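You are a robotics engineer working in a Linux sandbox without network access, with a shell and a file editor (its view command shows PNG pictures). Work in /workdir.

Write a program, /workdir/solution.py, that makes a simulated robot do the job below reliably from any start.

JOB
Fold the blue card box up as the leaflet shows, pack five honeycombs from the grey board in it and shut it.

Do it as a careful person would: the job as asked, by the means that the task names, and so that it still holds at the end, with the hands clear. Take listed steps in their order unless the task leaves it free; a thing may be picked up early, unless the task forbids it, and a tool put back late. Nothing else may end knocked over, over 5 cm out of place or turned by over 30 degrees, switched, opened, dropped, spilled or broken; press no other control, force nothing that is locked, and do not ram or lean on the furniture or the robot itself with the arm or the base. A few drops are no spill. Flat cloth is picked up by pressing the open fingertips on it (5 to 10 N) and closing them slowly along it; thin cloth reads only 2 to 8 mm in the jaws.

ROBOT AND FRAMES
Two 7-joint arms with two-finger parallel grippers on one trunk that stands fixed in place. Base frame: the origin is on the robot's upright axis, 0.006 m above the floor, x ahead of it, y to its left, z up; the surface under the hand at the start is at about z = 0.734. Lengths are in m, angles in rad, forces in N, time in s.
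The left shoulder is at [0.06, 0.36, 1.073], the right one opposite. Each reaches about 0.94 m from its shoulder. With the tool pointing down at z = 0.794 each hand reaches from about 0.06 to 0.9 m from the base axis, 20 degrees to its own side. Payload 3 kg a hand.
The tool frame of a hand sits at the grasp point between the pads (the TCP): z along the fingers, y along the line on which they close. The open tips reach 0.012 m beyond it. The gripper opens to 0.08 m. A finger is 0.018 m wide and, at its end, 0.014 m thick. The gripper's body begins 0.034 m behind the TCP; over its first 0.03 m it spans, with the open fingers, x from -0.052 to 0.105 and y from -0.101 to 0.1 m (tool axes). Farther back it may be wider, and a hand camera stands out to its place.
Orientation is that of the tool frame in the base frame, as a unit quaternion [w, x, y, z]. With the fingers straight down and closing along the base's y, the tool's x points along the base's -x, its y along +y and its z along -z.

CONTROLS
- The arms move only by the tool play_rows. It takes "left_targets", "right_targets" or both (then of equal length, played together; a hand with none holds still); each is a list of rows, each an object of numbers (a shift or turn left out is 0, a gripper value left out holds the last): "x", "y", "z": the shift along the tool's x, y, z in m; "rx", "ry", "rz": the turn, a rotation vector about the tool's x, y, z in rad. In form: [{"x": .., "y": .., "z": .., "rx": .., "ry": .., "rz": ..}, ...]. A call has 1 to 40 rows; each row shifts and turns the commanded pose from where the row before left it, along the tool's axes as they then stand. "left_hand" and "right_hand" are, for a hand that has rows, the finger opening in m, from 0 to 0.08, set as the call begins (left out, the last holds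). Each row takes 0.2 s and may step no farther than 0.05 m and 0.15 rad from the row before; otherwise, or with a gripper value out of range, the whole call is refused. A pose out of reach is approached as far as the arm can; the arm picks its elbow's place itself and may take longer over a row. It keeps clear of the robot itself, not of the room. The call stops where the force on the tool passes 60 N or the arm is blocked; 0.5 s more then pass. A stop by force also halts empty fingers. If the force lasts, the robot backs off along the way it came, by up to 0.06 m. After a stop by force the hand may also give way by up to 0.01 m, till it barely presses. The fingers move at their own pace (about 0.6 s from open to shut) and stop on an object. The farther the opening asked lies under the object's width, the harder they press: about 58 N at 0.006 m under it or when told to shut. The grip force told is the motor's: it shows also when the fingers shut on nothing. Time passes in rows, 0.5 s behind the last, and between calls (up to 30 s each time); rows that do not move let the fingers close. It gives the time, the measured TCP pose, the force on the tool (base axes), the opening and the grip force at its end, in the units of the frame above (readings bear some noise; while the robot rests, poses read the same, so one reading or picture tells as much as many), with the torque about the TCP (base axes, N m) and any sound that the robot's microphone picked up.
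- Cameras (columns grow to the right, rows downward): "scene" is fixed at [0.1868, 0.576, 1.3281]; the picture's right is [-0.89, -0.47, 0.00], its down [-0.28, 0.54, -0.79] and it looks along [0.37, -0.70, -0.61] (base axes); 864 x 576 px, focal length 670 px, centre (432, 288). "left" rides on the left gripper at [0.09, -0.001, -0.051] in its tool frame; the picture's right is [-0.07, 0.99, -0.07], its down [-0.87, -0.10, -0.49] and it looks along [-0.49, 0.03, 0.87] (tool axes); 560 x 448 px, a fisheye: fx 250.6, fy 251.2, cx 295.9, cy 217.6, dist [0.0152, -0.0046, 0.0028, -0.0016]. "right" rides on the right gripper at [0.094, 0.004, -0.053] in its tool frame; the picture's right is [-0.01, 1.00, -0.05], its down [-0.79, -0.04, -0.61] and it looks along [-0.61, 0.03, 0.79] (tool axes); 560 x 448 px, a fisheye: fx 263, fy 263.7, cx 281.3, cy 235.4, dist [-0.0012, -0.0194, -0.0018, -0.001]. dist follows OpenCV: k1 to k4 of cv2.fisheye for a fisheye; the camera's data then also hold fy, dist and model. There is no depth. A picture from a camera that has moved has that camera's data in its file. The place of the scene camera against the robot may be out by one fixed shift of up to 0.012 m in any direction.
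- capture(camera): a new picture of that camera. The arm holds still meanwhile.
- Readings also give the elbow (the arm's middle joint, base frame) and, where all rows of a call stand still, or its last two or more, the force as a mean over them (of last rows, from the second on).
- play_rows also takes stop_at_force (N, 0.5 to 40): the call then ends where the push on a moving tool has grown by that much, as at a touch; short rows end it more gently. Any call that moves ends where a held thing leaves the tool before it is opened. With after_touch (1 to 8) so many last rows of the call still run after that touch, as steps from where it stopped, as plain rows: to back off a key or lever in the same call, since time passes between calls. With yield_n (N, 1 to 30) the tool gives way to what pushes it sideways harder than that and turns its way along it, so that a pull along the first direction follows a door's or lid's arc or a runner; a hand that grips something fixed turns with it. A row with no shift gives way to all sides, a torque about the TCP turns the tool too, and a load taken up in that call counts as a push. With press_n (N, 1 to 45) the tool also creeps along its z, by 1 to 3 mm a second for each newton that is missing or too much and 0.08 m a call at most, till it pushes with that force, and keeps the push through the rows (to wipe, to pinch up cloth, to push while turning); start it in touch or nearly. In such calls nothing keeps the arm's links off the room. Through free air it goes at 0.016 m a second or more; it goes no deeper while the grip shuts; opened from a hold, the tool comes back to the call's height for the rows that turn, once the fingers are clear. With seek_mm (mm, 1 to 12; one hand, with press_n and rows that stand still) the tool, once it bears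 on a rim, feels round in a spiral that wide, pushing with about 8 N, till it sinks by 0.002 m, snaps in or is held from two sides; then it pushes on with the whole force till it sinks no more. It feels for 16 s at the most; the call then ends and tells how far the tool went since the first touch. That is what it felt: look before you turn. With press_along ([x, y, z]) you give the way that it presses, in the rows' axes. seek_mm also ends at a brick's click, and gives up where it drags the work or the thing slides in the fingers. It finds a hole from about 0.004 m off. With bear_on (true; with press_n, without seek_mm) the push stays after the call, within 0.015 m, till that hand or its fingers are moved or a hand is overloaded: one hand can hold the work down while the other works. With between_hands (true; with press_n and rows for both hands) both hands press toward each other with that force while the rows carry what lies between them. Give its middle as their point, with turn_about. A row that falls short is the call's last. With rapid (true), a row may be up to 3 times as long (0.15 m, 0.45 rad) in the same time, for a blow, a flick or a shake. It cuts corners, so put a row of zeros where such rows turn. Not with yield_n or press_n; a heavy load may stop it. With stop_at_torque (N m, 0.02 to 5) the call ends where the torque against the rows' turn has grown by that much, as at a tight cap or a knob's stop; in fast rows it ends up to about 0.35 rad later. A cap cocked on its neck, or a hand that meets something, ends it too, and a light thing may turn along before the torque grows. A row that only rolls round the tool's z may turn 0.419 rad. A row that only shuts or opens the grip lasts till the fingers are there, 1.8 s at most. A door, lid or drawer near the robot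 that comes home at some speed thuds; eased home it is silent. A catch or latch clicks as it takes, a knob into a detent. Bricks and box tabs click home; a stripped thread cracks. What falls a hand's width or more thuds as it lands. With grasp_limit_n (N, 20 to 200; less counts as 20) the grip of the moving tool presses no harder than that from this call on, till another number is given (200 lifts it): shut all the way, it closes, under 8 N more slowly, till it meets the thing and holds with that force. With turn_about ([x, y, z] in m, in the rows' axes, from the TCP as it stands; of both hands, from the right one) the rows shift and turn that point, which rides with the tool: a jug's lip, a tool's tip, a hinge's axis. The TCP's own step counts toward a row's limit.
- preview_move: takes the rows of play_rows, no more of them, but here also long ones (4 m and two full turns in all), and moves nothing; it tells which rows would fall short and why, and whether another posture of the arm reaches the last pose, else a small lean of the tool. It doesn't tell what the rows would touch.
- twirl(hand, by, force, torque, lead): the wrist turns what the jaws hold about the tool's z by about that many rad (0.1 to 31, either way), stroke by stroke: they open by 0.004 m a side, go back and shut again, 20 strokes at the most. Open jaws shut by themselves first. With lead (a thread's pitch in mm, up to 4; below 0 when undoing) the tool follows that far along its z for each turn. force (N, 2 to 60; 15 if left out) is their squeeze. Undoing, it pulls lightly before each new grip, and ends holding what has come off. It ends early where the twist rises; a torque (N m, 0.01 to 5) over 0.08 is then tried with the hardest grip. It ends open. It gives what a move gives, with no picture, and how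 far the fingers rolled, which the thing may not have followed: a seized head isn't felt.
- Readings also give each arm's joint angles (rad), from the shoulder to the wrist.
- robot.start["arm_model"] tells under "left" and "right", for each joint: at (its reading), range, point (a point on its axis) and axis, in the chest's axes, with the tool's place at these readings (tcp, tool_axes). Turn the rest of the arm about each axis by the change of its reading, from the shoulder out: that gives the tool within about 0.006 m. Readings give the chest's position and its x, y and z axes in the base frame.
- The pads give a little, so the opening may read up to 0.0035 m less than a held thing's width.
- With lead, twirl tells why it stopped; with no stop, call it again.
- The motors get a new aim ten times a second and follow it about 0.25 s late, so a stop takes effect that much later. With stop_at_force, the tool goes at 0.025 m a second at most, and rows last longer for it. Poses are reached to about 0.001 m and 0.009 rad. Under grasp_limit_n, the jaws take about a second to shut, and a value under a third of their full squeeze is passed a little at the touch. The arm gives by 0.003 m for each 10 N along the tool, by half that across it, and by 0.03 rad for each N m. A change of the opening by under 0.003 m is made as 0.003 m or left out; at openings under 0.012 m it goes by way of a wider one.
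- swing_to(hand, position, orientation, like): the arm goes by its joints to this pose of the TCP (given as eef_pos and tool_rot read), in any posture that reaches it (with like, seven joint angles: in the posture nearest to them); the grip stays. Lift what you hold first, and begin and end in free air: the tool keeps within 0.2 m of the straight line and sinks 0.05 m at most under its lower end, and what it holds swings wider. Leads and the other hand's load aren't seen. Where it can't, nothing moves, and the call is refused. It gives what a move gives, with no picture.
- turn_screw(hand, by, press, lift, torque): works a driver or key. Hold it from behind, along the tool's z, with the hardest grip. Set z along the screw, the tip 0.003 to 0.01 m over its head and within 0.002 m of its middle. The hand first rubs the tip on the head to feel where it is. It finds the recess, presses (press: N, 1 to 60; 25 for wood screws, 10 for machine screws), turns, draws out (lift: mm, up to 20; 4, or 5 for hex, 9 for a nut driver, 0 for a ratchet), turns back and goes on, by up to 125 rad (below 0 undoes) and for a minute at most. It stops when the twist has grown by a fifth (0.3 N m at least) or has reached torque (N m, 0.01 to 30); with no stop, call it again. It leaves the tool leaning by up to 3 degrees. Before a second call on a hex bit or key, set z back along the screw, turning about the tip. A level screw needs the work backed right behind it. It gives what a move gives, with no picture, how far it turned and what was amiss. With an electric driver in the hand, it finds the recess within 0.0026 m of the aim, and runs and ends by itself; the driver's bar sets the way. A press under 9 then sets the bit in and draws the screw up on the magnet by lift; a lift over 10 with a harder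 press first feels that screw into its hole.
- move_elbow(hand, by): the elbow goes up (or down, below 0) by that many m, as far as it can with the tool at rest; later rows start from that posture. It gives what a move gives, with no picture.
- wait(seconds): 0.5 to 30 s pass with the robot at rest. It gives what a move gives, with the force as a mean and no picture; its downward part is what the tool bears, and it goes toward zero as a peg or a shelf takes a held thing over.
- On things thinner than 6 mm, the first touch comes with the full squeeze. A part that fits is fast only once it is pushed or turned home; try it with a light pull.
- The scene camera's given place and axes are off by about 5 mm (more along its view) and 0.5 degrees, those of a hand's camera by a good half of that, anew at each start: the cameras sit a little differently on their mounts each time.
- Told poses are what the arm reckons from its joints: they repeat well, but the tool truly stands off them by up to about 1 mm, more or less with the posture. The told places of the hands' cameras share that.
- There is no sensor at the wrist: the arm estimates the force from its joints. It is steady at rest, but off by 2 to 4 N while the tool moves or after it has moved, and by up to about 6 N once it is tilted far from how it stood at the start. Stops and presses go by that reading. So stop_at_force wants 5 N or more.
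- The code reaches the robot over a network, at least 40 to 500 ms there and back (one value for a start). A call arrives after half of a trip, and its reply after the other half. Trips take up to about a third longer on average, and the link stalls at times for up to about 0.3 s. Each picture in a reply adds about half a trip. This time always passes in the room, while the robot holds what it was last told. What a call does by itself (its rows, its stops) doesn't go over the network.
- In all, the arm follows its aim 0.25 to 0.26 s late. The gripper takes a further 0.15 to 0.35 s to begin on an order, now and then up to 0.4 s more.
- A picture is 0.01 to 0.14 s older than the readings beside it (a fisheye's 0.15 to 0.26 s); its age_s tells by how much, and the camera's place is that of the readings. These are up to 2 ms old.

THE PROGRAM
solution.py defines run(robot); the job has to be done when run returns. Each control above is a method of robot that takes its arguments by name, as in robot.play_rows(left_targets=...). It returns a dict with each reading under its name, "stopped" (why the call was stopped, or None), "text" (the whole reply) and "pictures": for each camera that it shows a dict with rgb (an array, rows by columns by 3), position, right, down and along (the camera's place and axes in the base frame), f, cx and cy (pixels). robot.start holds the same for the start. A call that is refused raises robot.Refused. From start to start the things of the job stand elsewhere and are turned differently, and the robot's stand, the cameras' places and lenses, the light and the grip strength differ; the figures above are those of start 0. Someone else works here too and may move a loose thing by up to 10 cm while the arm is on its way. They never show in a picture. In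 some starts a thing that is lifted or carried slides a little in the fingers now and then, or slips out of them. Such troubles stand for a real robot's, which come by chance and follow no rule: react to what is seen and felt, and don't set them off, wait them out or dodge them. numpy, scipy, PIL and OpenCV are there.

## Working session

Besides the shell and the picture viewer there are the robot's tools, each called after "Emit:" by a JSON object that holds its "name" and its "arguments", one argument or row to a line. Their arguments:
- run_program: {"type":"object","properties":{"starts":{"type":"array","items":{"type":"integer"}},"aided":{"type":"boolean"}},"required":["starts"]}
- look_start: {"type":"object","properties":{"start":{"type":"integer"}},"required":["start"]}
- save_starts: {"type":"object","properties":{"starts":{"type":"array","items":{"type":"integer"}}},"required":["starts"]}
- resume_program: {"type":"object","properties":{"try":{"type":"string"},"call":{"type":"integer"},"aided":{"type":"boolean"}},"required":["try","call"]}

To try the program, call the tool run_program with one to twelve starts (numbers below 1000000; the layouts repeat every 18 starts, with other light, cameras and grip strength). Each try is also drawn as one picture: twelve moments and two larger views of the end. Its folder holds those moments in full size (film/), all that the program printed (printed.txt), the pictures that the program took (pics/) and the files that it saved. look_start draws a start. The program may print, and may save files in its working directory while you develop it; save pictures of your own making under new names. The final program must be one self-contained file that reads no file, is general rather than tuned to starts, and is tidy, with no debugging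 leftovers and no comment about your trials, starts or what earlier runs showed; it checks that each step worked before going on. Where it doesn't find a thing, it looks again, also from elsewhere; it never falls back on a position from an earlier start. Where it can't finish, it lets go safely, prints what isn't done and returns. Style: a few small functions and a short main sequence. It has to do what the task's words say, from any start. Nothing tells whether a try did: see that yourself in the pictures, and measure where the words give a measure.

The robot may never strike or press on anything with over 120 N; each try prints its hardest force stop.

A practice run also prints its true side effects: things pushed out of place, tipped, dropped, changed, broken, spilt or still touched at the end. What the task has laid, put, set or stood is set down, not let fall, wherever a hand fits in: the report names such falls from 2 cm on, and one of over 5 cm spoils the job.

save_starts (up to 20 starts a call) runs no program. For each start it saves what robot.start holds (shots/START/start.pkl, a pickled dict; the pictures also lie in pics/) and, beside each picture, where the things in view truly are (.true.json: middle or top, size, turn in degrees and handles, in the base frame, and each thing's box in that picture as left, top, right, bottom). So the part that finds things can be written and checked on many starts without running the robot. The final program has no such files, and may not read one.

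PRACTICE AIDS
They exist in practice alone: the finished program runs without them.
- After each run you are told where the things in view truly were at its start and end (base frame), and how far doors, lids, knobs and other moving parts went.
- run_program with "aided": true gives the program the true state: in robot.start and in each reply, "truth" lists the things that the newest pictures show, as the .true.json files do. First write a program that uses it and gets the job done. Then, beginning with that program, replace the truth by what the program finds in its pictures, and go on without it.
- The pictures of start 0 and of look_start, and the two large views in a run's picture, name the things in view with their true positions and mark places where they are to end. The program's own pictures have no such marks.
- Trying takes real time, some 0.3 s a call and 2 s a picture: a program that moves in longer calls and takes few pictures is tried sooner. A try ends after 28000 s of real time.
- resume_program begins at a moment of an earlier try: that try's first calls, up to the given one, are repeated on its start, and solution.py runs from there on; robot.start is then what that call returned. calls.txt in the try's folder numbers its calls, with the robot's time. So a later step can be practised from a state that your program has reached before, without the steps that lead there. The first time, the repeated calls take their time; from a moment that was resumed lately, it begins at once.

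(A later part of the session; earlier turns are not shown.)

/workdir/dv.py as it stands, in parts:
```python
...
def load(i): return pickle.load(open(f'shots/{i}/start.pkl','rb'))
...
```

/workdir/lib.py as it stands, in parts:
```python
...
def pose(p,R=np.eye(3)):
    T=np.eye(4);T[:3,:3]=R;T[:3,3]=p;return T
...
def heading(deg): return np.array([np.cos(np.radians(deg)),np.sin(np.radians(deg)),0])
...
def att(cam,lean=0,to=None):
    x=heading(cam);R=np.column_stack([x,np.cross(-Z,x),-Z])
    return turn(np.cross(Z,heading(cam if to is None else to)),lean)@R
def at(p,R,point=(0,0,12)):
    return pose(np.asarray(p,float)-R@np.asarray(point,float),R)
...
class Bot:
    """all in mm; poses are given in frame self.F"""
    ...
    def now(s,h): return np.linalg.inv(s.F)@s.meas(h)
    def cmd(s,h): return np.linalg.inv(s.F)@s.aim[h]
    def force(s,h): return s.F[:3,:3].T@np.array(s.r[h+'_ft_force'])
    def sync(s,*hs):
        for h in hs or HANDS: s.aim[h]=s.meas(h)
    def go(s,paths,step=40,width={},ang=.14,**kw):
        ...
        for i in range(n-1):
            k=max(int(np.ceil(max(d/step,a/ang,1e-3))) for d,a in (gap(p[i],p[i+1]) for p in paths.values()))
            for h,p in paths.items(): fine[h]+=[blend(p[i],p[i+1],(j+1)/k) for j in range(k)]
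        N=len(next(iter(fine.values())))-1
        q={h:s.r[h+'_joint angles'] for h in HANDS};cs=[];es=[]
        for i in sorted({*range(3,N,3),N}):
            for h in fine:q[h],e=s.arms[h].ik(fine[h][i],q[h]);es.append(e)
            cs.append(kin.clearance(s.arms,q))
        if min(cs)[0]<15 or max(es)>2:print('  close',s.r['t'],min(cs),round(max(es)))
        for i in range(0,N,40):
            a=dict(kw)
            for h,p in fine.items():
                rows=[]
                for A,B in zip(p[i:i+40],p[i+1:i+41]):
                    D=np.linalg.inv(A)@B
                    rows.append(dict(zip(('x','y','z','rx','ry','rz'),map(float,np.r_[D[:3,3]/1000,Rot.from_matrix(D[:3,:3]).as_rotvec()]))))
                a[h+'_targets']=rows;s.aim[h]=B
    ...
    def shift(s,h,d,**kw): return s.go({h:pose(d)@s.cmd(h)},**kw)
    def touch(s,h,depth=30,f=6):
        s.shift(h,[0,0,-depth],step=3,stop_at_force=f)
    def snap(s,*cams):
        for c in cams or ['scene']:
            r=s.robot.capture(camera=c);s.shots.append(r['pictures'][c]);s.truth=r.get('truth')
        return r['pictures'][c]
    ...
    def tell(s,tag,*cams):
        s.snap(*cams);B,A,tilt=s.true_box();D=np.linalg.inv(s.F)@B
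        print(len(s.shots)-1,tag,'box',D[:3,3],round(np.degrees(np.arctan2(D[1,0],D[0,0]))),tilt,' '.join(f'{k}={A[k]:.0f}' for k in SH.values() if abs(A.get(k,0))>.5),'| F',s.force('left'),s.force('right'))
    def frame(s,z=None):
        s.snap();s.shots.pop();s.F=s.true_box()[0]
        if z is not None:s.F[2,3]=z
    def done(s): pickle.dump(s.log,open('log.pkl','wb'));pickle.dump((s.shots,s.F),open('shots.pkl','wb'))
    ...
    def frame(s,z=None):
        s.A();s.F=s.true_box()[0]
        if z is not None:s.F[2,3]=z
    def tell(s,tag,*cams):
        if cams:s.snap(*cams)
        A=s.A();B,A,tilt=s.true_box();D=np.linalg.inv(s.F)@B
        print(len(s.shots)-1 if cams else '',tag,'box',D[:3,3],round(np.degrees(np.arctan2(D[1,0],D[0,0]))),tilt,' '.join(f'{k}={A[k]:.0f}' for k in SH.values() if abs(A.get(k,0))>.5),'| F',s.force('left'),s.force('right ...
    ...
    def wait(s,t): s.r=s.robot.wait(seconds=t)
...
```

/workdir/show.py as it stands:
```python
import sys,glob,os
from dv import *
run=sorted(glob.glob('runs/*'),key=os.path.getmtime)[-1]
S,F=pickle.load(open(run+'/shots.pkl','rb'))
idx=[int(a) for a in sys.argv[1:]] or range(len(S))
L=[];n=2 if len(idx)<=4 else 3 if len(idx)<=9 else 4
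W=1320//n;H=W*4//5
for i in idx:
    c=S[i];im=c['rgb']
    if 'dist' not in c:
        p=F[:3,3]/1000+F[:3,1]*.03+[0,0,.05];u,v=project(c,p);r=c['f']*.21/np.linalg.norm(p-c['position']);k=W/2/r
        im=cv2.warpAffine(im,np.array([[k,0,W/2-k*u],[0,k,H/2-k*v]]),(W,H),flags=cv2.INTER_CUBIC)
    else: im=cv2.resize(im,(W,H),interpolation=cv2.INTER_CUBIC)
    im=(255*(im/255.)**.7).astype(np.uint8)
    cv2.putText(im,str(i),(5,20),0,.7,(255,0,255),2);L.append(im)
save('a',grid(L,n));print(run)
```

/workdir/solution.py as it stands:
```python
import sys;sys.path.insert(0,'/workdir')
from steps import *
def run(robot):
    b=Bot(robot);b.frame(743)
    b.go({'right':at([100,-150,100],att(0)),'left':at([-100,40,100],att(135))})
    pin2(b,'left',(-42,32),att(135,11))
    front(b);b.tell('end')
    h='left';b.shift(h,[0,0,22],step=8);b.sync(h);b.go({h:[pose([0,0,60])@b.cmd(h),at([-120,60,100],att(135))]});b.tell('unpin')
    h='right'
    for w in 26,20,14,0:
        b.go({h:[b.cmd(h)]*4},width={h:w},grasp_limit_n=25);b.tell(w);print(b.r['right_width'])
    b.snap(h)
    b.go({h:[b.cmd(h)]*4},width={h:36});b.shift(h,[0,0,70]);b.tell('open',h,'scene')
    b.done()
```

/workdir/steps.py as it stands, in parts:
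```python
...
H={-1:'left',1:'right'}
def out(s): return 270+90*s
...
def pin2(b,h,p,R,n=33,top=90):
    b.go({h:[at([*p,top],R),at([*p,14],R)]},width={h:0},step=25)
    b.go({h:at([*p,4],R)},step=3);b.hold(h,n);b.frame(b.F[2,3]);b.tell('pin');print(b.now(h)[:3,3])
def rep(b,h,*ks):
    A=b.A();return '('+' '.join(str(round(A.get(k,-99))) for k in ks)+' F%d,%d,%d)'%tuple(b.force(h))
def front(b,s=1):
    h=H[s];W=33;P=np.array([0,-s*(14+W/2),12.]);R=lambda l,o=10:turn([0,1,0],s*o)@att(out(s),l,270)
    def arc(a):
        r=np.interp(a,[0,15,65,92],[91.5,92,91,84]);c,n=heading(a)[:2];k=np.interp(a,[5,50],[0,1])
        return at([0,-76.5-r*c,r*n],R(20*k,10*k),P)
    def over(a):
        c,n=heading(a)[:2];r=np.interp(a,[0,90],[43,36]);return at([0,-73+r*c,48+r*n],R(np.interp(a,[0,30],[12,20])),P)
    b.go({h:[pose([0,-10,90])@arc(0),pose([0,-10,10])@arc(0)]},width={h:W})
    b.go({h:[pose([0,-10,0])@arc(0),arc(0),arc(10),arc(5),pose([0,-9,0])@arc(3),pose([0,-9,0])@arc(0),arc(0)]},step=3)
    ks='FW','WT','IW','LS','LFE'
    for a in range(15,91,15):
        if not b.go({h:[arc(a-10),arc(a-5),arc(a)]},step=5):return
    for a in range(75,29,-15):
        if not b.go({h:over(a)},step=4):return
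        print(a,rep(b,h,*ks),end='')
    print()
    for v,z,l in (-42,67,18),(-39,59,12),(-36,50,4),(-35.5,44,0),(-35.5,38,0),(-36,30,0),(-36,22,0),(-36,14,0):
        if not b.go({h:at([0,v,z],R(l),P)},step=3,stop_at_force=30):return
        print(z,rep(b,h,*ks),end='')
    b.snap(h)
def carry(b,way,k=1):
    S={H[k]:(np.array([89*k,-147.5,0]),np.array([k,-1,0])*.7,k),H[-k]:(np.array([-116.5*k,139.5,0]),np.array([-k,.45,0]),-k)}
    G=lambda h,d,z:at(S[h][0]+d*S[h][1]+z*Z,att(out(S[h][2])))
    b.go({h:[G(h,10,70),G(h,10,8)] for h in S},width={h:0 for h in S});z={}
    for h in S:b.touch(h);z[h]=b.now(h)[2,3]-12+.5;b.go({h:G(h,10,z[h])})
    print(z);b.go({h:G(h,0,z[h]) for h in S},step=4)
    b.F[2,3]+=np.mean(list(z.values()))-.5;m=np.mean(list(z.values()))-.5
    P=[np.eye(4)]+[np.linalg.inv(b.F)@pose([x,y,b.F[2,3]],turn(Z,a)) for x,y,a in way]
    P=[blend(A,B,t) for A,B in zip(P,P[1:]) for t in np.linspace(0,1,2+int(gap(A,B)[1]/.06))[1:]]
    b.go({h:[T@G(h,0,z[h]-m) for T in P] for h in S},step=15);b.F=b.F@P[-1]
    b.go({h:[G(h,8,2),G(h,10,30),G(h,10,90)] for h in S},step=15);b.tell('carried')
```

Emit:
{"name": "resume_program", "arguments": {
  "try": "022_start11",
  "call": 87,
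  "aided": true
}}

```text
start 11: the program ran to its end; ended at 248 s after 34 calls; force stops 1, the hardest at 66 N; side effects: none; picture: runs/025_start11/film.png
truly, at the start (base frame, m): blue card box middle [0.438, 0.039, 0.744], turned -85.0 degrees; honeycomb middle [0.52, -0.158, 0.771], turned -161.0 degrees; blue card box inside top [0.44, 0.039, 0.746], turned -85.0 degrees; honeycomb middle [0.473, -0.211, 0.771], turned -80.0 degrees; honeycomb middle [0.615, -0.244, 0.771], turned -127.0 degrees; honeycomb middle [0.526, -0.228, 0.771], turned -164.0 degrees; honeycomb middle [0.57, -0.295, 0.771], turned 159.0 degrees; blue card box left back ear middle [0.528, 0.15, 0.744], turned to 0.0 degrees (shut 90.0, open 0.0); blue card box back wall middle [0.537, 0.047, 0.744], turned to -0.0 degrees (shut 90.0, open 0.0); blue card box left lid wing middle [0.626, 0.148, 0.744], turned to 0.0 degrees (shut 90.0, open 0.0); blue card box lid middle [0.631, 0.054, 0.744], turned to 0.0 degrees (shut 90.0, open 0.0); blue card box left side middle [0.43, 0.142, 0.744], turned to 0.0 degrees (shut 90.0, open 0.0); blue card box right back ear middle [0.545, -0.057, 0.744], turned to 0.0 degrees (shut 90.0, open 0.0); blue card box right lid wing middle [0.641, -0.039, 0.744], turned to 0.0 degrees (shut 90.0, open 0.0); blue card box lid flap middle [0.72, 0.061, 0.744], turned to 0.0 degrees (shut 90.0, open 0.0); blue card box right side middle [0.447, -0.065, 0.744], turned to 0.0 degrees (shut 90.0, open 0.0)
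truly, at the end (base frame, m): blue card box middle [0.511, 0.085, 0.744], turned -84.0 degrees; blue card box inside top [0.513, 0.085, 0.746], turned -84.0 degrees; honeycomb middle [0.473, -0.211, 0.771], turned -80.0 degrees; honeycomb middle [0.615, -0.244, 0.771], turned -127.0 degrees; blue card box inner wall middle [0.415, 0.074, 0.808], turned to 21.5 degrees (shut 90.0, open 0.0); blue card box wall top middle [0.408, 0.073, 0.784], turned to 36.0 degrees (shut 90.0, open 0.0); blue card box left side middle [0.502, 0.167, 0.767], turned to 86.7 degrees (shut 90.0, open 0.0); blue card box front wall middle [0.421, 0.075, 0.762], turned to 52.5 degrees (shut 90.0, open 0.0); blue card box left back ear middle [0.58, 0.15, 0.768], turned to 84.7 degrees (shut 90.0, open 0.0); blue card box left front ear middle [0.43, 0.13, 0.768], turned to 84.8 degrees (shut 90.0, open 0.0); blue card box right front ear middle [0.442, 0.022, 0.768], turned to 84.7 degrees (shut 90.0, open 0.0); blue card box right side middle [0.521, 0.002, 0.767], turned to 86.6 degrees (shut 90.0, open 0.0); blue card box back wall middle [0.61, 0.096, 0.744], turned to -0.0 degrees (shut 90.0, open 0.0); blue card box left lid wing middle [0.696, 0.2, 0.744], turned to 0.0 degrees (shut 90.0, open 0.0); blue card box right back ear middle [0.595, 0.036, 0.768], turned to 80.4 degrees (shut 90.0, open 0.0); blue card box lid middle [0.703, 0.106, 0.744], turned to 0.0 degrees (shut 90.0, open 0.0)
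truly, parts that move: blue card box left back ear turns from 90 (shut) to 0 (open) degrees: 0 at the start, 0 to 85 on the way, 84.7 at the end; blue card box back wall turns from 90 (shut) to 0 (open) degrees: -0 at the start, -0 to -0 on the way, -0 at the end; blue card box left lid wing turns from 90 (shut) to 0 (open) degrees: 0 at the start, 0 to 0 on the way, 0 at the end; blue card box lid turns from 90 (shut) to 0 (open) degrees: 0 at the start, 0 to 0 on the way, 0 at the end; blue card box left side turns from 90 (shut) to 0 (open) degrees: 0 at the start, 0 to 86.8 on the way, 86.7 at the end; blue card box right back ear turns from 90 (shut) to 0 (open) degrees: 0 at the start, 0 to 80.8 on the way, 80.4 at the end; blue card box right lid wing turns from 90 (shut) to 0 (open) degrees: 0 at the start, 0 to 0 on the way, 0 at the end; blue card box lid flap turns from 90 (shut) to 0 (open) degrees: 0 at the start, 0 to 0 on the way, 0 at the end
 pin box [-0.   0.  -0.5] 0 0 LS=87 RS=86 LBE=85 RBE=81 LFE=72 RFE=76 | F [-1.4  1.4 34.9] [ 1.1 -0.9 -1.1]
[-43.9  33.2  16.3]
75 (91 11 9 77 95 F0,-2,0)60 (94 15 12 77 109 F0,-5,-1)45 (95 28 12 77 112 F0,-6,0)30 (95 44 12 77 114 F0,-4,1)
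67 (93 46 12 77 106 F0,2,4)59 (92 55 15 81 106 F0,-1,6)  close 222.9 (14, 'l7', 'hand') 0
50 (92 50 34 82 105 F0,-4,14)  close 224.4 (11, 'l7', 'hand') 0
44 (92 49 39 82 105 F5,-13,22)  close 225.6 (12, 'l7', 'hand') 0
38 (92 50 41 83 105 F7,-10,33)  close 226.8 (13, 'l7', 'hand') 0
30 (92 50 44 83 105 F12,-12,48)  close 228.3 (14, 'hand', 'hand') 0
  STOP 229.7 stopped in row 3 (right hand): the force on the tool passed its limit at 66 N (the readings are from after the
 end box [-0.7  3.1 -0.5] 1 0 LS=85 FW=91 WT=55 IW=41 LBE=85 RBE=81 LFE=95 RFE=95 | F [-1.2 -2.8  3.2] [-0.9 -1.1  4.3]
 unpin box [-0.6  4.1 -0.5] 1 0 LS=85 RS=85 FW=90 WT=57 IW=40 LBE=85 RBE=81 LFE=93 RFE=94 | F [ 0.   0.3 -0.2] [3.5 0.5 5.3]
 26 box [-0.6  4.1 -0.5] 1 0 LS=85 RS=85 FW=86 WT=60 IW=41 LBE=85 RBE=81 LFE=89 RFE=89 | F [0.1 0.4 0.2] [2.3 0.7 3.5]
0.0263
 20 box [-0.6  4.1 -0.5] 1 0 LS=85 RS=85 FW=85 WT=61 IW=39 LBE=85 RBE=81 LFE=89 RFE=89 | F [0.1 0.5 0.2] [ 1.7 -0.2  5.6]
0.0216
 14 box [-0.6  4.1 -0.5] 1 0 LS=85 RS=85 FW=87 WT=63 IW=36 LBE=85 RBE=81 LFE=91 RFE=91 | F [0.1 0.5 0.2] [ 2.2 -1.1  7.6]
0.0151
 0 box [-0.6  5.1 -0.5] 1 0 LS=87 RS=86 FW=87 WT=66 IW=24 LBE=85 RBE=81 LFE=90 RFE=90 | F [0.2 0.4 0.3] [-0.6 -0.8  9.6]
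0.0
2 open box [-0.8 25.2 -0.5] 1 0 LS=87 RS=87 FW=52 WT=36 IW=22 LBE=85 LFE=85 RFE=85 | F [-1.1  0.5  0.4] [-0.2  0.5 -1.3]
```

```bash
cd /workdir && python3 - <<'E'
s=open('steps.py').read()
a=s.index("    for v,z,l in (-42");e=s.index("def carry")
s=s[:a]+'''    Q=np.array([0,-s*W/2,12.])
    for v,z,l in (-43,56,20),(-42,47,20),(-42,60,20),(-51,60,20),(-43,54,20),(-46.5,45,20),(-49.5,35,10),(-48.5,25,0),(-48.5,14,0):
        if not b.go({h:at([0,v,z],R(l),Q)},step=3):return
        print(z,rep(b,h,*ks),end='')
        if b.force(h)[2]>30:return
    b.snap(h)
'''+s[e:]
open('steps.py','w').write(s)
E
sed -i 's/min(cs)\[0\]<15/min(cs)[0]<10/' lib.py
```

```text
(no output)
```

Emit:
{"name": "resume_program", "arguments": {
  "try": "022_start11",
  "call": 87,
  "aided": true
}}

```text
start 11: the program ran to its end; ended at 248 s after 34 calls; force stops 0; side effects: none; picture: runs/026_start11/film.png
truly, at the start (base frame, m): blue card box middle [0.438, 0.039, 0.744], turned -85.0 degrees; honeycomb middle [0.52, -0.158, 0.771], turned -161.0 degrees; blue card box inside top [0.44, 0.039, 0.746], turned -85.0 degrees; honeycomb middle [0.473, -0.211, 0.771], turned -80.0 degrees; honeycomb middle [0.615, -0.244, 0.771], turned -127.0 degrees; honeycomb middle [0.526, -0.228, 0.771], turned -164.0 degrees; honeycomb middle [0.57, -0.295, 0.771], turned 159.0 degrees; blue card box left back ear middle [0.528, 0.15, 0.744], turned to 0.0 degrees (shut 90.0, open 0.0); blue card box back wall middle [0.537, 0.047, 0.744], turned to -0.0 degrees (shut 90.0, open 0.0); blue card box left lid wing middle [0.626, 0.148, 0.744], turned to 0.0 degrees (shut 90.0, open 0.0); blue card box lid middle [0.631, 0.054, 0.744], turned to 0.0 degrees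 (shut 90.0, open 0.0); blue card box left side middle [0.43, 0.142, 0.744], turned to 0.0 degrees (shut 90.0, open 0.0); blue card box right back ear middle [0.545, -0.057, 0.744], turned to 0.0 degrees (shut 90.0, open 0.0); blue card box right lid wing middle [0.641, -0.039, 0.744], turned to 0.0 degrees (shut 90.0, open 0.0); blue card box lid flap middle [0.72, 0.061, 0.744], turned to 0.0 degrees (shut 90.0, open 0.0); blue card box right side middle [0.447, -0.065, 0.744], turned to 0.0 degrees (shut 90.0, open 0.0)
truly, at the end (base frame, m): blue card box middle [0.497, 0.078, 0.744], turned -86.0 degrees; blue card box inside top [0.498, 0.078, 0.746], turned -86.0 degrees; honeycomb middle [0.473, -0.211, 0.771], turned -80.0 degrees; honeycomb middle [0.615, -0.244, 0.771], turned -127.0 degrees; blue card box inner wall middle [0.415, 0.073, 0.798], turned to 48.8 degrees (shut 90.0, open 0.0); blue card box wall top middle [0.395, 0.072, 0.784], turned to 48.1 degrees (shut 90.0, open 0.0); blue card box front wall middle [0.407, 0.073, 0.763], turned to 54.4 degrees (shut 90.0, open 0.0); blue card box left front ear middle [0.418, 0.127, 0.768], turned to 85.8 degrees (shut 90.0, open 0.0); blue card box right front ear middle [0.425, 0.02, 0.768], turned to 85.8 degrees (shut 90.0, open 0.0); blue card box left side middle [0.492, 0.161, 0.767], turned to 87.6 degrees (shut 90.0, open 0.0); blue card box left back ear middle [0.568, 0.14, 0.768], turned to 84.8 degrees (shut 90.0, open 0.0); blue card box right side middle [0.502, -0.004, 0.767], turned to 87.7 degrees (shut 90.0, open 0.0); blue card box back wall middle [0.596, 0.085, 0.744], turned to -0.0 degrees (shut 90.0, open 0.0); blue card box right back ear middle [0.578, 0.026, 0.768],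 turned to 80.6 degrees (shut 90.0, open 0.0); blue card box left lid wing middle [0.687, 0.185, 0.744], turned to 0.0 degrees (shut 90.0, open 0.0); blue card box lid middle [0.69, 0.09, 0.744], turned to 0.0 degrees (shut 90.0, open 0.0)
truly, parts that move: blue card box left back ear turns from 90 (shut) to 0 (open) degrees: 0 at the start, 0 to 85 on the way, 84.8 at the end; blue card box back wall turns from 90 (shut) to 0 (open) degrees: -0 at the start, -2 to -0 on the way, -0 at the end; blue card box left lid wing turns from 90 (shut) to 0 (open) degrees: 0 at the start, 0 to 0 on the way, 0 at the end; blue card box lid turns from 90 (shut) to 0 (open) degrees: 0 at the start, 0 to 0 on the way, 0 at the end; blue card box left side turns from 90 (shut) to 0 (open) degrees: 0 at the start, 0 to 88.9 on the way, 87.6 at the end; blue card box right back ear turns from 90 (shut) to 0 (open) degrees: 0 at the start, 0 to 80.8 on the way, 80.6 at the end; blue card box right lid wing turns from 90 (shut) to 0 (open) degrees: 0 at the start, 0 to 0 on the way, 0 at the end; blue card box lid flap turns from 90 (shut) to 0 (open) degrees: 0 at the start, 0 to 0 on the way, 0 at the end
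 pin box [-0.   0.  -0.5] 0 0 LS=87 RS=86 LBE=85 RBE=81 LFE=72 RFE=76 | F [-2.4  2.4 34.9] [ 1.4 -0.7 -0.5]
[-44.3  33.5  16.3]
75 (91 11 9 77 94 F0,-3,0)60 (94 16 12 77 109 F0,-5,0)45 (95 30 12 77 113 F-1,-4,0)30 (95 45 12 76 114 F0,-5,1)
56 (96 52 13 77 116 F1,-12,8)47 (96 54 15 78 118 F5,-14,25)60 (95 57 10 78 118 F0,-6,0)60 (89 59 12 78 106 F0,2,5)54 (93 61 13 81 112 F1,-3,8)45 (92 64 19 83 113 F2,0,20)35 (92 56 38 85 111 F1,6,34) end box [-0.   0.  -0.5] 1 0 LS=85 RS=85 FW=92 WT=56 IW=38 LBE=85 LFE=111 RFE=112 | F [-2.   3.3 34.3] [ 1.6  6.2 34.9]
 unpin box [-0.   0.  -0.5] 1 0 LS=88 RS=88 FW=92 WT=56 IW=46 LBE=85 RBE=81 LFE=111 RFE=111 | F [ 0.9 -0.5  0.2] [ 2.7  4.9 29.5]
  STOP 237.2 stopped in row 3 (right hand): the held thing left the tool; the commanded pose is now the measured one
 26 box [ 1.2  1.9 -0.5] 0 0 LS=89 RS=89 FW=87 WT=87 IW=47 LBE=85 RBE=81 LFE=89 RFE=89 | F [-0.2  0.   1.1] [-1.9 -0.2  1.2]
0.0246
  STOP 238.6 stopped in row 1 (right hand): the held thing left the tool; the commanded pose is now the measured one
 20 box [ 3.3  3.7 -0.5] -1 0 LS=89 RS=89 FW=88 WT=86 IW=60 LBE=85 RBE=81 LFE=89 RFE=89 | F [-0.2  0.   1. ] [-1.4  0.2  0.3]
0.0193
 14 box [3.7 7.7 4.5] -1 3 LS=89 RS=89 FW=88 WT=86 IW=75 LBE=85 RBE=81 LFE=90 RFE=90 | F [-0.2  0.   1.1] [-1.3  0.7  0.6]
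0.0146
 0 box [4.7 7.6 3.5] -1 2 LS=89 RS=89 FW=89 WT=77 IW=92 LBE=85 RBE=81 LFE=90 RFE=90 | F [-0.3  0.   1.1] [0.6 0.  0.3]
0.0115
2 open box [ 4.9 10.6 -0.5] -1 0 LS=88 RS=88 FW=54 WT=48 IW=49 LBE=85 RBE=81 LFE=86 RFE=86 | F [-0.8  1.6  0. ] [ 0.8  1.2 -0.8]
```

```bash
cd /workdir && sed -i 's/(-43,56,20),(-42,47,20),(-42,60,20),(-51,60,20),(-43,54,20),(-46.5,45,20),(-49.5,35,10)/(-49,56,20),(-46,48,20),(-48,60,20),(-57,60,20),(-52,53,20),(-47.5,45,20),(-46.5,35,10)/' steps.py && sed -i 's/for w in 26,20,14,0/for w in 22,0/' solution.py
```

```text
(no output)
```

Emit:
{"name": "resume_program", "arguments": {
  "try": "022_start11",
  "call": 87,
  "aided": true
}}

```text
start 11: the program ran to its end; ended at 249 s after 35 calls; force stops 0; side effects: none; picture: runs/027_start11/film.png
truly, at the start (base frame, m): blue card box middle [0.438, 0.039, 0.744], turned -85.0 degrees; honeycomb middle [0.52, -0.158, 0.771], turned -161.0 degrees; blue card box inside top [0.44, 0.039, 0.746], turned -85.0 degrees; honeycomb middle [0.473, -0.211, 0.771], turned -80.0 degrees; honeycomb middle [0.615, -0.244, 0.771], turned -127.0 degrees; honeycomb middle [0.526, -0.228, 0.771], turned -164.0 degrees; honeycomb middle [0.57, -0.295, 0.771], turned 159.0 degrees; blue card box left back ear middle [0.528, 0.15, 0.744], turned to 0.0 degrees (shut 90.0, open 0.0); blue card box back wall middle [0.537, 0.047, 0.744], turned to -0.0 degrees (shut 90.0, open 0.0); blue card box left lid wing middle [0.626, 0.148, 0.744], turned to 0.0 degrees (shut 90.0, open 0.0); blue card box lid middle [0.631, 0.054, 0.744], turned to 0.0 degrees (shut 90.0, open 0.0); blue card box left side middle [0.43, 0.142, 0.744], turned to 0.0 degrees (shut 90.0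, open 0.0); blue card box right back ear middle [0.545, -0.057, 0.744], turned to 0.0 degrees (shut 90.0, open 0.0); blue card box right lid wing middle [0.641, -0.039, 0.744], turned to 0.0 degrees (shut 90.0, open 0.0); blue card box lid flap middle [0.72, 0.061, 0.744], turned to 0.0 degrees (shut 90.0, open 0.0); blue card box right side middle [0.447, -0.065, 0.744], turned to 0.0 degrees (shut 90.0, open 0.0)
truly, at the end (base frame, m): blue card box middle [0.494, 0.083, 0.744], turned -85.0 degrees; blue card box inside top [0.495, 0.083, 0.746], turned -85.0 degrees; honeycomb middle [0.473, -0.211, 0.771], turned -80.0 degrees; honeycomb middle [0.615, -0.244, 0.771], turned -127.0 degrees; blue card box wall top middle [0.42, 0.077, 0.791], turned to 70.5 degrees (shut 90.0, open 0.0); blue card box inner wall middle [0.425, 0.077, 0.769], turned to 105.5 degrees (shut 90.0, open 0.0); blue card box front wall middle [0.417, 0.077, 0.767], turned to 89.5 degrees (shut 90.0, open 0.0); blue card box right front ear middle [0.425, 0.024, 0.767], turned to 89.6 degrees (shut 90.0, open 0.0); blue card box left front ear middle [0.416, 0.13, 0.767], turned to 89.6 degrees (shut 90.0, open 0.0); blue card box left side middle [0.487, 0.164, 0.767], turned to 89.8 degrees (shut 90.0, open 0.0); blue card box left back ear middle [0.564, 0.145, 0.767], turned to 84.9 degrees (shut 90.0, open 0.0); blue card box right side middle [0.5, 0.002, 0.767], turned to 89.7 degrees (shut 90.0, open 0.0); blue card box back wall middle [0.593, 0.091, 0.744], turned to -0.0 degrees (shut 90.0, open 0.0); blue card box right back ear middle [0.575, 0.033, 0.767], turned to 80.6 degrees (shut 90.0, open 0.0); blue card box left lid wing middle [0.681, 0.193, 0.744], turned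 to 0.0 degrees (shut 90.0, open 0.0); blue card box lid middle [0.686, 0.099, 0.744], turned to 0.0 degrees (shut 90.0, open 0.0)
truly, parts that move: blue card box left back ear turns from 90 (shut) to 0 (open) degrees: 0 at the start, 0 to 85 on the way, 84.9 at the end; blue card box back wall turns from 90 (shut) to 0 (open) degrees: -0 at the start, -0 to -0 on the way, -0 at the end; blue card box left lid wing turns from 90 (shut) to 0 (open) degrees: 0 at the start, 0 to 0 on the way, 0 at the end; blue card box lid turns from 90 (shut) to 0 (open) degrees: 0 at the start, 0 to 0 on the way, 0 at the end; blue card box left side turns from 90 (shut) to 0 (open) degrees: 0 at the start, 0 to 90 on the way, 89.8 at the end; blue card box right back ear turns from 90 (shut) to 0 (open) degrees: 0 at the start, 0 to 80.8 on the way, 80.6 at the end; blue card box right lid wing turns from 90 (shut) to 0 (open) degrees: 0 at the start, 0 to 0 on the way, 0 at the end; blue card box lid flap turns from 90 (shut) to 0 (open) degrees: 0 at the start, 0 to 0 on the way, 0 at the end
 pin box [-0.   0.  -0.5] 0 0 LS=87 RS=86 LBE=85 RBE=81 LFE=72 RFE=76 | F [-1.   1.2 34.7] [-0.1  1.2 -0.7]
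[-43.9  33.4  16.3]
75 (92 11 9 77 97 F0,-5,0)60 (94 16 12 77 109 F0,-5,-1)45 (95 30 12 77 114 F0,-4,0)30 (95 46 12 76 113 F0,-5,0)
56 (95 55 12 78 115 F-4,0,7)48 (95 58 14 79 117 F2,-7,21)60 (94 57 8 79 111 F0,-3,1)60 (86 61 10 80 98 F-1,3,3)53 (88 69 11 83 102 F0,1,6)45 (91 77 13 87 103 F2,-3,9)35 (91 66 42 88 101 F4,-8,21)25 (90 94 38 90 90 F8,-3,9)14 (90 98 44 90 90 F7,0,12) end box [-0.   0.  -0.5] 1 0 LS=90 RS=90 FW=90 WT=98 IW=44 LBE=85 LFE=90 RFE=90 | F [-1.6  1.3 34.3] [ 7.7 -0.4 12.6]
 unpin box [-1.2 -1.9 -0.5] 1 0 LS=90 RS=90 FW=90 WT=98 IW=46 LBE=85 RBE=81 LFE=90 RFE=90 | F [0.9 0.1 0.2] [2.6 0.5 5.4]
 22 box [-0.8  2.1 -0.5] 0 0 LS=90 RS=90 FW=90 WT=96 IW=62 LBE=85 RBE=81 LFE=90 RFE=90 | F [0.9 0.1 0.2] [-0.2 -0.4  3.4]
0.0227
 0 box [-0.6  4.1 -0.5] 0 0 LS=90 RS=90 FW=90 WT=80 IW=84 LBE=85 RBE=81 LFE=90 RFE=90 | F [0.9 0.1 0.2] [ 1.4 -1.3  4.9]
0.0182
3 open box [-0.3  8.1 -0.5] 0 0 LS=90 RS=90 FW=90 WT=70 IW=106 LBE=85 RBE=81 LFE=90 RFE=90 | F [0.7 0.3 0.5] [-1.4  0.  -0.1]
```

```bash
cd /workdir && python3 show.py 1 2; python3 -c "
import pickle
L=pickle.load(open('runs/027_start11/log.pkl','rb'))
for r,a in L[-4:]:print(r['t'],r['right_width'],r['right_gripper_force'],[l[:150] for l in r['text'].split('\n') if 'click' in l or 'sound' in l or 'heard' in l])
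print([(t['name'],t['shut_open']) for t in L[-1][0]['truth'] if 'shut_open' in t and 'wall' in t['name']])
"; tail -7 runs/027_start11/calls.txt
```

```text
runs/027_start11
241.3 0.0227 12.1 []
243.2 0.0182 21.0 []
246.2 0.0356 0.1 []
247.6 0.0356 0.0 []
[('blue card box wall top', [90.0, 0.0]), ('blue card box inner wall', [90.0, 0.0]), ('blue card box front wall', [90.0, 0.0]), ('blue card box back wall', [90.0, 0.0])]
116 241.3 s play_rows
117 243.2 s play_rows
118 243.5 s capture
119 246.2 s play_rows
120 247.6 s play_rows
121 247.9 s capture
122 248.3 s capture
```

View /workdir/v/a.png

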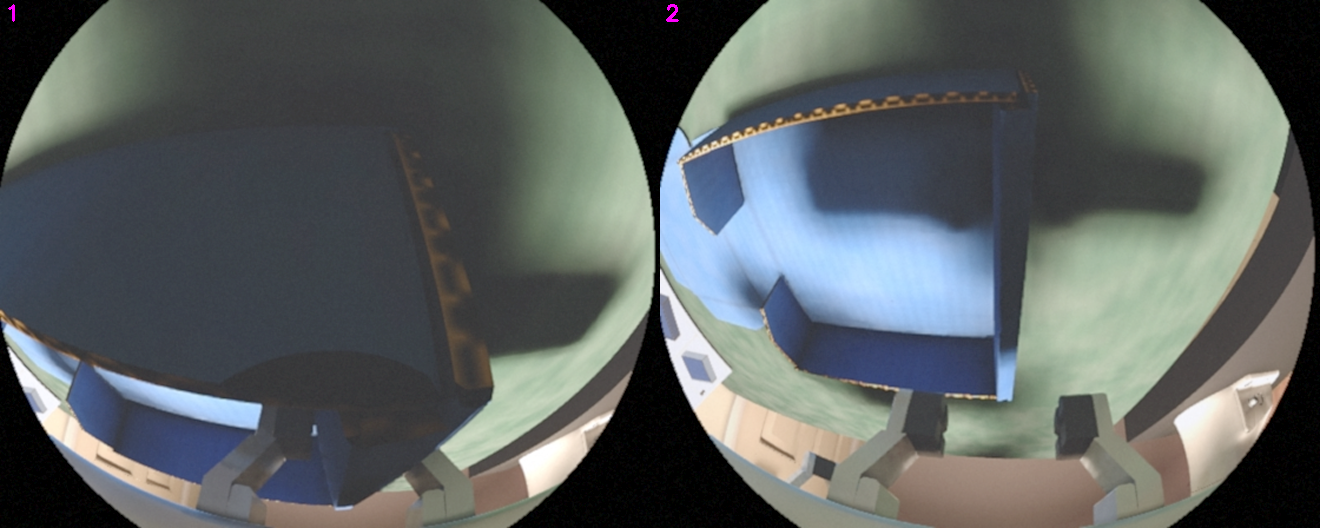

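```bash
cd /workdir
cat >> steps.py <<'E'
def crease(b,h,c,d,L,A,cams,key):
    """panel of width L on hinge through c, pointing to heading d; cams: camera heading for lift and for push"""
    D=heading(d);y=np.sign(att(cams[0])[:,1]@-D);P=np.array([0,14*y,12.]);Q=np.array([-9,0,12.]) if cams[1]!=cams[0] else P
    def arc(a):
        k=np.interp(a,[65,105],[0,1]);r=np.interp(a,[55,90],[L-3.5,L-9]);cs,n=heading(a)[:2]
        return at(np.r_[c,0]+D*r*cs+Z*r*n,att(cams[0]*(1-k)+cams[1]*k,np.interp(a,[10,60],[0,14]),d),P*(1-k)+Q*k)
    O=pose(D*10)
    b.go({h:[pose(Z*75)@O@arc(0),pose(Z*10)@O@arc(0)]},width={h:0})
    b.touch(h);b.F[2,3]+=b.now(h)[2,3]-12
    b.go({h:[O@arc(0),arc(0)]},step=3)
    for a in range(30,A+1,25):b.go({h:[arc(k) for k in range(a-20,a+1,5)]},step=5);print(a,rep(b,h,key),end='')
    b.wait(8)
    b.go({h:[arc(125),arc(105),pose(D*22+Z*5)@arc(105),pose(D*25+Z*50)@arc(105)]},step=12);b.tell('free')
def lift(b,h,z=60):
    b.shift(h,[0,0,22],step=8);b.sync(h);b.shift(h,[0,0,z])
E
cat > solution.py <<'E'
import sys;sys.path.insert(0,'/workdir')
from steps import *
def run(robot):
    b=Bot(robot);b.frame(743);h='right'
    b.go({h:[at([0,-73,80],att(0)),at([0,-73,12],att(0))]},step=15)
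    for n in 40,200:
        b.go({h:[b.cmd(h)]*8},width={h:0},grasp_limit_n=n);b.tell(n);print(b.r['right_width'],b.r['right_gripper_force'])
    b.shift(h,[0,-70,1],step=10);b.shift(h,[0,0,-1])
    b.go({h:[b.cmd(h)]*2},width={h:30});b.shift(h,[0,0,80]);b.tell('open');b.frame(743)
    b.go({'right':at([130,150,100],att(0)),'left':at([-130,150,100],att(180))})
    for s in H:
        pin2(b,H[-s],(-s*35,195),att(out(-s),12),25)
        crease(b,H[s],(s*77.2,200),out(s),37.3,155,(270,out(s)),'LR'[s>0]+'W');lift(b,H[-s]);b.shift(H[-s],[-s*90,0,0])
    b.tell('wings','scene')
    b.done()
E
```

```text
(no output)
```

Emit:
{"name": "resume_program", "arguments": {
  "try": "027_start11",
  "call": 122,
  "aided": true
}}

```text
start 11: the program ran to its end; ended at 356 s after 43 calls; force stops 2, the hardest at 76 N; side effects: cake box front is still touched; cake box inner is still touched; picture: runs/028_start11/film.png
truly, at the start (base frame, m): blue card box middle [0.438, 0.039, 0.744], turned -85.0 degrees; honeycomb middle [0.52, -0.158, 0.771], turned -161.0 degrees; blue card box inside top [0.44, 0.039, 0.746], turned -85.0 degrees; honeycomb middle [0.473, -0.211, 0.771], turned -80.0 degrees; honeycomb middle [0.615, -0.244, 0.771], turned -127.0 degrees; honeycomb middle [0.526, -0.228, 0.771], turned -164.0 degrees; honeycomb middle [0.57, -0.295, 0.771], turned 159.0 degrees; blue card box left back ear middle [0.528, 0.15, 0.744], turned to 0.0 degrees (shut 90.0, open 0.0); blue card box back wall middle [0.537, 0.047, 0.744], turned to -0.0 degrees (shut 90.0, open 0.0); blue card box left lid wing middle [0.626, 0.148, 0.744], turned to 0.0 degrees (shut 90.0, open 0.0); blue card box lid middle [0.631, 0.054, 0.744],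 turned to 0.0 degrees (shut 90.0, open 0.0); blue card box left side middle [0.43, 0.142, 0.744], turned to 0.0 degrees (shut 90.0, open 0.0); blue card box right back ear middle [0.545, -0.057, 0.744], turned to 0.0 degrees (shut 90.0, open 0.0); blue card box right lid wing middle [0.641, -0.039, 0.744], turned to 0.0 degrees (shut 90.0, open 0.0); blue card box lid flap middle [0.72, 0.061, 0.744], turned to 0.0 degrees (shut 90.0, open 0.0); blue card box right side middle [0.447, -0.065, 0.744], turned to 0.0 degrees (shut 90.0, open 0.0)
truly, at the end (base frame, m): blue card box middle [0.914, -0.184, 0.817], turned -84.0 degrees; honeycomb middle [0.52, -0.158, 0.771], turned -161.0 degrees; blue card box inside top [0.916, -0.184, 0.818], turned -84.0 degrees; honeycomb middle [0.473, -0.211, 0.771], turned -80.0 degrees; honeycomb middle [0.615, -0.244, 0.771], turned -127.0 degrees; honeycomb middle [0.526, -0.228, 0.771], turned -164.0 degrees; honeycomb middle [0.57, -0.295, 0.771], turned 159.0 degrees; blue card box inner wall middle [0.845, -0.196, 0.842], turned to 112.1 degrees (shut 90.0, open 0.0); blue card box front wall middle [0.839, -0.196, 0.84], turned to 90.1 degrees (shut 90.0, open 0.0); blue card box wall top middle [0.843, -0.2, 0.863], turned to 67.9 degrees (shut 90.0, open 0.0); blue card box left front ear middle [0.837, -0.143, 0.85], turned to 89.7 degrees (shut 90.0, open 0.0); blue card box right front ear middle [0.848, -0.248, 0.831], turned to 89.7 degrees (shut 90.0, open 0.0); blue card box left side middle [0.907, -0.108, 0.854], turned to 88.3 degrees (shut 90.0, open 0.0); blue card box right side middle [0.923, -0.268, 0.824], turned to 88.3 degrees (shut 90.0, open 0.0); blue card box left back ear middle [0.985, -0.124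, 0.849], turned to 84.0 degrees (shut 90.0, open 0.0); blue card box right back ear middle [0.998, -0.236, 0.828], turned to 80.7 degrees (shut 90.0, open 0.0)
truly, parts that move: blue card box left back ear turns from 90 (shut) to 0 (open) degrees: 0 at the start, 0 to 85 on the way, 84 at the end; blue card box back wall turns from 90 (shut) to 0 (open) degrees: -0 at the start, -0 to 40.8 on the way, 24.6 at the end; blue card box left lid wing turns from 90 (shut) to 0 (open) degrees: 0 at the start, -11.5 to 1.4 on the way, -7.5 at the end; blue card box lid turns from 90 (shut) to 0 (open) degrees: 0 at the start, -3.9 to 59.6 on the way, 59.6 at the end; blue card box left side turns from 90 (shut) to 0 (open) degrees: 0 at the start, 0 to 90 on the way, 88.3 at the end; blue card box right back ear turns from 90 (shut) to 0 (open) degrees: 0 at the start, 0 to 83.5 on the way, 80.7 at the end; blue card box right lid wing turns from 90 (shut) to 0 (open) degrees: 0 at the start, 0 to 0 on the way, 0 at the end; blue card box lid flap turns from 90 (shut) to 0 (open) degrees: 0 at the start, 0 to 0 on the way, 0 at the end
 40 box [ 0.1  1.  -0.5] 0 0 LS=90 RS=90 FW=90 WT=70 IW=110 LBE=85 RBE=81 LFE=90 RFE=90 | F [ 0.9  0.1 -0.5] [-0.1  0.9  0.7]
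0.0092 34.2
 200 box [ 0.1  1.  -0.5] 0 0 LS=90 RS=90 FW=90 WT=70 IW=110 LBE=85 RBE=81 LFE=90 RFE=90 | F [ 0.8  0.1 -0.6] [0.1 0.4 0.1]
0.009 58.2
 open box [  0.6 -84.4  56.5] 0 13 LS=90 RS=90 BW=2 FW=85 WT=66 IW=76 LBE=85 RBE=80 LFE=89 RFE=89 | F [ 0.   0.4 -0.5] [ 1.4  1.  -1.8]
  STOP 268.9 stopped in row 2 (right hand): the force on the tool passed its limit at 76 N (the readings are from after the
  STOP 271.4 stopped in row 9 (right hand): the force on the tool passed its limit at 66 N (the readings are from after the
 pin box [ 0.   0.  42.5] 0 34 LS=88 RS=88 BW=34 FW=89 WT=71 IW=103 LBE=84 RBE=82 LFE=90 RFE=90 | F [-0.4 -0.4 -0.4] [  0.4 -30.8  20.6]
[  1.8 -43.9 112.9]
30 (-1 F0,1,0)55 (-1 F-3,0,0)80 (-2 F-3,0,0)105 (0 F-5,3,0)130 (-3 F-7,5,0)155 (-12 F-8,4,3) free box [12.7 32.6 52.2] -2 8 LS=88 RS=88 BW=18 FW=91 WT=60 IW=120 LW=1 LBE=84 LFE=90 RFE=90 | F [0.1 0.2 0.5] [-0.2 -0.7 -0.7]
 pin box [  0.    0.  132.2] 0 10 LS=88 RS=88 FW=91 WT=59 IW=121 LID=-2 LW=-8 LBE=84 RBE=80 LFE=90 RFE=90 | F [ 2.1  3.9 23.6] [ 0.2  0.5 -2.2]
[-147.3  159.6   13.4]
30 (-99 F3,0,0)55 (-99 F3,-1,4)80 (-99 F4,-8,4)105 (-99 F0,0,0)130 (-99 F2,-1,8)155 (-99 F4,-2,14) free box [101.2 273.9  52.3] 0 10 LS=88 RS=88 BW=25 FW=90 WT=68 IW=112 LID=59 LBE=84 RBE=81 LFE=90 RFE=90 | F [ 2.8  3.6 24.8] [ 0.6 -0.4 -3.9]
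0 wings box [102.2 273.8  52.3] 0 10 LS=88 RS=88 BW=25 FW=90 WT=68 IW=112 LBE=84 RBE=81 LFE=90 RFE=90 | F [-0.2 -1.2  0.3] [ 0.4  1.3 -0.8]
```

```bash
cd /workdir
cat > solution.py <<'E'
import sys;sys.path.insert(0,'/workdir')
from steps import *
def run(robot):
    b=Bot(robot);b.frame(743.5);h='right';ks='FW','WT','IW'
    b.go({h:[at([0,-69,12],att(0,8,180))]},step=15);b.touch(h,12);print(b.now(h)[:3,3],rep(b,h,*ks))
    b.go({h:[b.cmd(h)]*8},width={h:0},grasp_limit_n=200);b.tell('shut');print(b.r['right_width'],b.r['right_gripper_force'])
    for k in range(3):b.shift(h,[0,0,-3],step=2);print(b.now(h)[:3,3],rep(b,h,*ks))
    b.shift(h,[0,0,6],step=2)
    b.go({h:[b.cmd(h)]*2},width={h:13});b.tell('13')
    b.go({h:[b.cmd(h)]*2},width={h:80});b.shift(h,[0,0,80]);b.tell('open',h)
    b.done()
E
```

```text
(no output)
```

Emit:
{"name": "resume_program", "arguments": {
  "try": "027_start11",
  "call": 116,
  "aided": true
}}

```text
start 11: the program ran to its end; ended at 259 s after 11 calls; force stops 0; side effects: none; picture: runs/029_start11/film.png
truly, at the start (base frame, m): blue card box middle [0.438, 0.039, 0.744], turned -85.0 degrees; honeycomb middle [0.52, -0.158, 0.771], turned -161.0 degrees; blue card box inside top [0.44, 0.039, 0.746], turned -85.0 degrees; honeycomb middle [0.473, -0.211, 0.771], turned -80.0 degrees; honeycomb middle [0.615, -0.244, 0.771], turned -127.0 degrees; honeycomb middle [0.526, -0.228, 0.771], turned -164.0 degrees; honeycomb middle [0.57, -0.295, 0.771], turned 159.0 degrees; blue card box left back ear middle [0.528, 0.15, 0.744], turned to 0.0 degrees (shut 90.0, open 0.0); blue card box back wall middle [0.537, 0.047, 0.744], turned to -0.0 degrees (shut 90.0, open 0.0); blue card box left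 lid wing middle [0.626, 0.148, 0.744], turned to 0.0 degrees (shut 90.0, open 0.0); blue card box lid middle [0.631, 0.054, 0.744], turned to 0.0 degrees (shut 90.0, open 0.0); blue card box left side middle [0.43, 0.142, 0.744], turned to 0.0 degrees (shut 90.0, open 0.0); blue card box right back ear middle [0.545, -0.057, 0.744], turned to 0.0 degrees (shut 90.0, open 0.0); blue card box right lid wing middle [0.641, -0.039, 0.744], turned to 0.0 degrees (shut 90.0, open 0.0); blue card box lid flap middle [0.72, 0.061, 0.744], turned to 0.0 degrees (shut 90.0, open 0.0); blue card box right side middle [0.447, -0.065, 0.744], turned to 0.0 degrees (shut 90.0, open 0.0)
truly, at the end (base frame, m): blue card box middle [0.494, 0.086, 0.744], turned -85.0 degrees; blue card box inside top [0.495, 0.086, 0.746], turned -85.0 degrees; honeycomb middle [0.473, -0.211, 0.771], turned -80.0 degrees; honeycomb middle [0.615, -0.244, 0.771], turned -127.0 degrees; honeycomb middle [0.57, -0.295, 0.771], turned 159.0 degrees; blue card box wall top middle [0.42, 0.08, 0.791], turned to 70.1 degrees (shut 90.0, open 0.0); blue card box inner wall middle [0.425, 0.08, 0.769], turned to 106.9 degrees (shut 90.0, open 0.0); blue card box front wall middle [0.417, 0.08, 0.767], turned to 89.6 degrees (shut 90.0, open 0.0); blue card box right front ear middle [0.425, 0.027, 0.767], turned to 89.6 degrees (shut 90.0, open 0.0); blue card box left front ear middle [0.416, 0.133, 0.767], turned to 89.6 degrees (shut 90.0, open 0.0); blue card box left side middle [0.487, 0.167, 0.767], turned to 89.7 degrees (shut 90.0, open 0.0); blue card box left back ear middle [0.564, 0.149, 0.767], turned to 84.7 degrees (shut 90.0, open 0.0); blue card box right side middle [0.501, 0.005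, 0.767], turned to 89.6 degrees (shut 90.0, open 0.0); blue card box back wall middle [0.593, 0.095, 0.744], turned to -0.0 degrees (shut 90.0, open 0.0); blue card box right back ear middle [0.576, 0.037, 0.767], turned to 80.5 degrees (shut 90.0, open 0.0); blue card box left lid wing middle [0.681, 0.197, 0.744], turned to 0.0 degrees (shut 90.0, open 0.0)
truly, parts that move: blue card box left back ear turns from 90 (shut) to 0 (open) degrees: 0 at the start, 0 to 85 on the way, 84.7 at the end; blue card box back wall turns from 90 (shut) to 0 (open) degrees: -0 at the start, -0 to -0 on the way, -0 at the end; blue card box left lid wing turns from 90 (shut) to 0 (open) degrees: 0 at the start, 0 to 0 on the way, 0 at the end; blue card box lid turns from 90 (shut) to 0 (open) degrees: 0 at the start, 0 to 0 on the way, 0 at the end; blue card box left side turns from 90 (shut) to 0 (open) degrees: 0 at the start, 0 to 90 on the way, 89.7 at the end; blue card box right back ear turns from 90 (shut) to 0 (open) degrees: 0 at the start, 0 to 80.8 on the way, 80.5 at the end; blue card box right lid wing turns from 90 (shut) to 0 (open) degrees: 0 at the start, 0 to 0 on the way, 0 at the end; blue card box lid flap turns from 90 (shut) to 0 (open) degrees: 0 at the start, 0 to 0 on the way, 0 at the end
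[ -2.4 -67.5  26.3] (89 96 62 F0,1,0)
 shut box [-2.5  6.2 -1. ] 0 0 LS=90 RS=90 FW=90 WT=70 IW=110 LBE=85 RBE=80 LFE=90 RFE=90 | F [ 0.8  0.7 -0.3] [3.1 0.8 3.6]
0.009 59.3
[ -2.8 -67.9  26.6] (90 70 110 F1,1,8)
[ -2.1 -68.1  26.5] (90 70 110 F8,-4,19)
[ -2.1 -68.   26.5] (90 70 110 F10,-5,27)
 13 box [-2.5  6.2 -1. ] 0 0 LS=90 RS=90 FW=90 WT=70 IW=107 LBE=85 RBE=80 LFE=90 RFE=90 | F [ 1.2  0.7 -0.1] [ 1.7  0.9 -0.2]
0 open box [-2.5  6.2 -1. ] 0 0 LS=90 RS=90 FW=90 WT=70 IW=107 LBE=85 LFE=90 RFE=90 | F [0.9 0.5 0.2] [ 1.2  0.9 -1.8]
```

```bash
cd /workdir && python3 -c "
import pickle
L=pickle.load(open('runs/029_start11/log.pkl','rb'))
for r,a in L[:2]:print(r['t'],r['stopped'],r['right_eef_pos'],a['right'][:3,3],r['right_ft_force'],r['right_width'])
print(L[1][0]['text'][:900])
"; python3 show.py
cat > solution.py <<'E'
import sys;sys.path.insert(0,'/workdir')
from steps import *
def run(robot):
    b=Bot(robot);b.frame(743.5);h='right';ks='FW','WT','IW'
    b.go({h:[at([0,-65,70],att(0)),at([0,-65,53],att(0))]},step=15,width={h:0})
    for k in range(7):b.shift(h,[0,0,-2],step=2);print(round(b.now(h)[2,3]-12,1),rep(b,h,*ks),end='')
    b.shift(h,[0,0,60]);b.tell('open',h)
    b.done()
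E
```

```text
242.8 None [0.4204, 0.0799, 0.7693] [419.11700901  78.64997581 767.38321682] [0.2, -2.4, 7.8] 0.0224
244.1 stopped in row 2 (right hand): the force on the tool changed by as much as was asked; the commanded pose now lies on the row's line, as far along as the tool got [0.4205, 0.0795, 0.7698] [419.11700901  78.64997581 755.38321682] [1.2, -0.2, 0.3] 0.0227
t: 244.1
left_eef_pos: [0.5353, 0.2059, 0.8558]
left_tool_rot: [-0.001, 0.905, 0.425, -0.002]
left_ft_force: [0.6, -0.7, -0.3]
left_wrist_torque: [0.07, -0.16, 0.21]
left_width: 0.0
left_gripper_force: 42.1
left_joint angles: [-1.049, 1.019, 1.361, 2.293, -1.244, 1.072, -1.166]
left_elbow: [0.2691, 0.561, 1.224]
right_eef_pos: [0.4205, 0.0795, 0.7698]
right_tool_rot: [0.043, 0.733, -0.676, 0.055]
right_ft_force: [1.2, -0.2, 0.3]
right_wrist_torque: [0.04, 0.2, -0.13]
right_width: 0.0227
right_gripper_force: 5.8
right_joint angles: [-0.079, 1.075, 1.052, 1.951, -1.236, 1.089, -0.017]
right_elbow: [0.3619, -0.3119, 1.187]
right joints allow a turn about the tool's z of: [3.491, -3.665]
chest position: [-0.0001, 0.0001, 1.0731]
chest axes: [[1.0, 0.0, 0.0001], [0.0, 1.0, 0.0], [-0.0001, 0.0, 1.0]]
stopped in row 2 (right hand): the force on the tool changed by as much as was asked; the comm
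runs/029_start11
```

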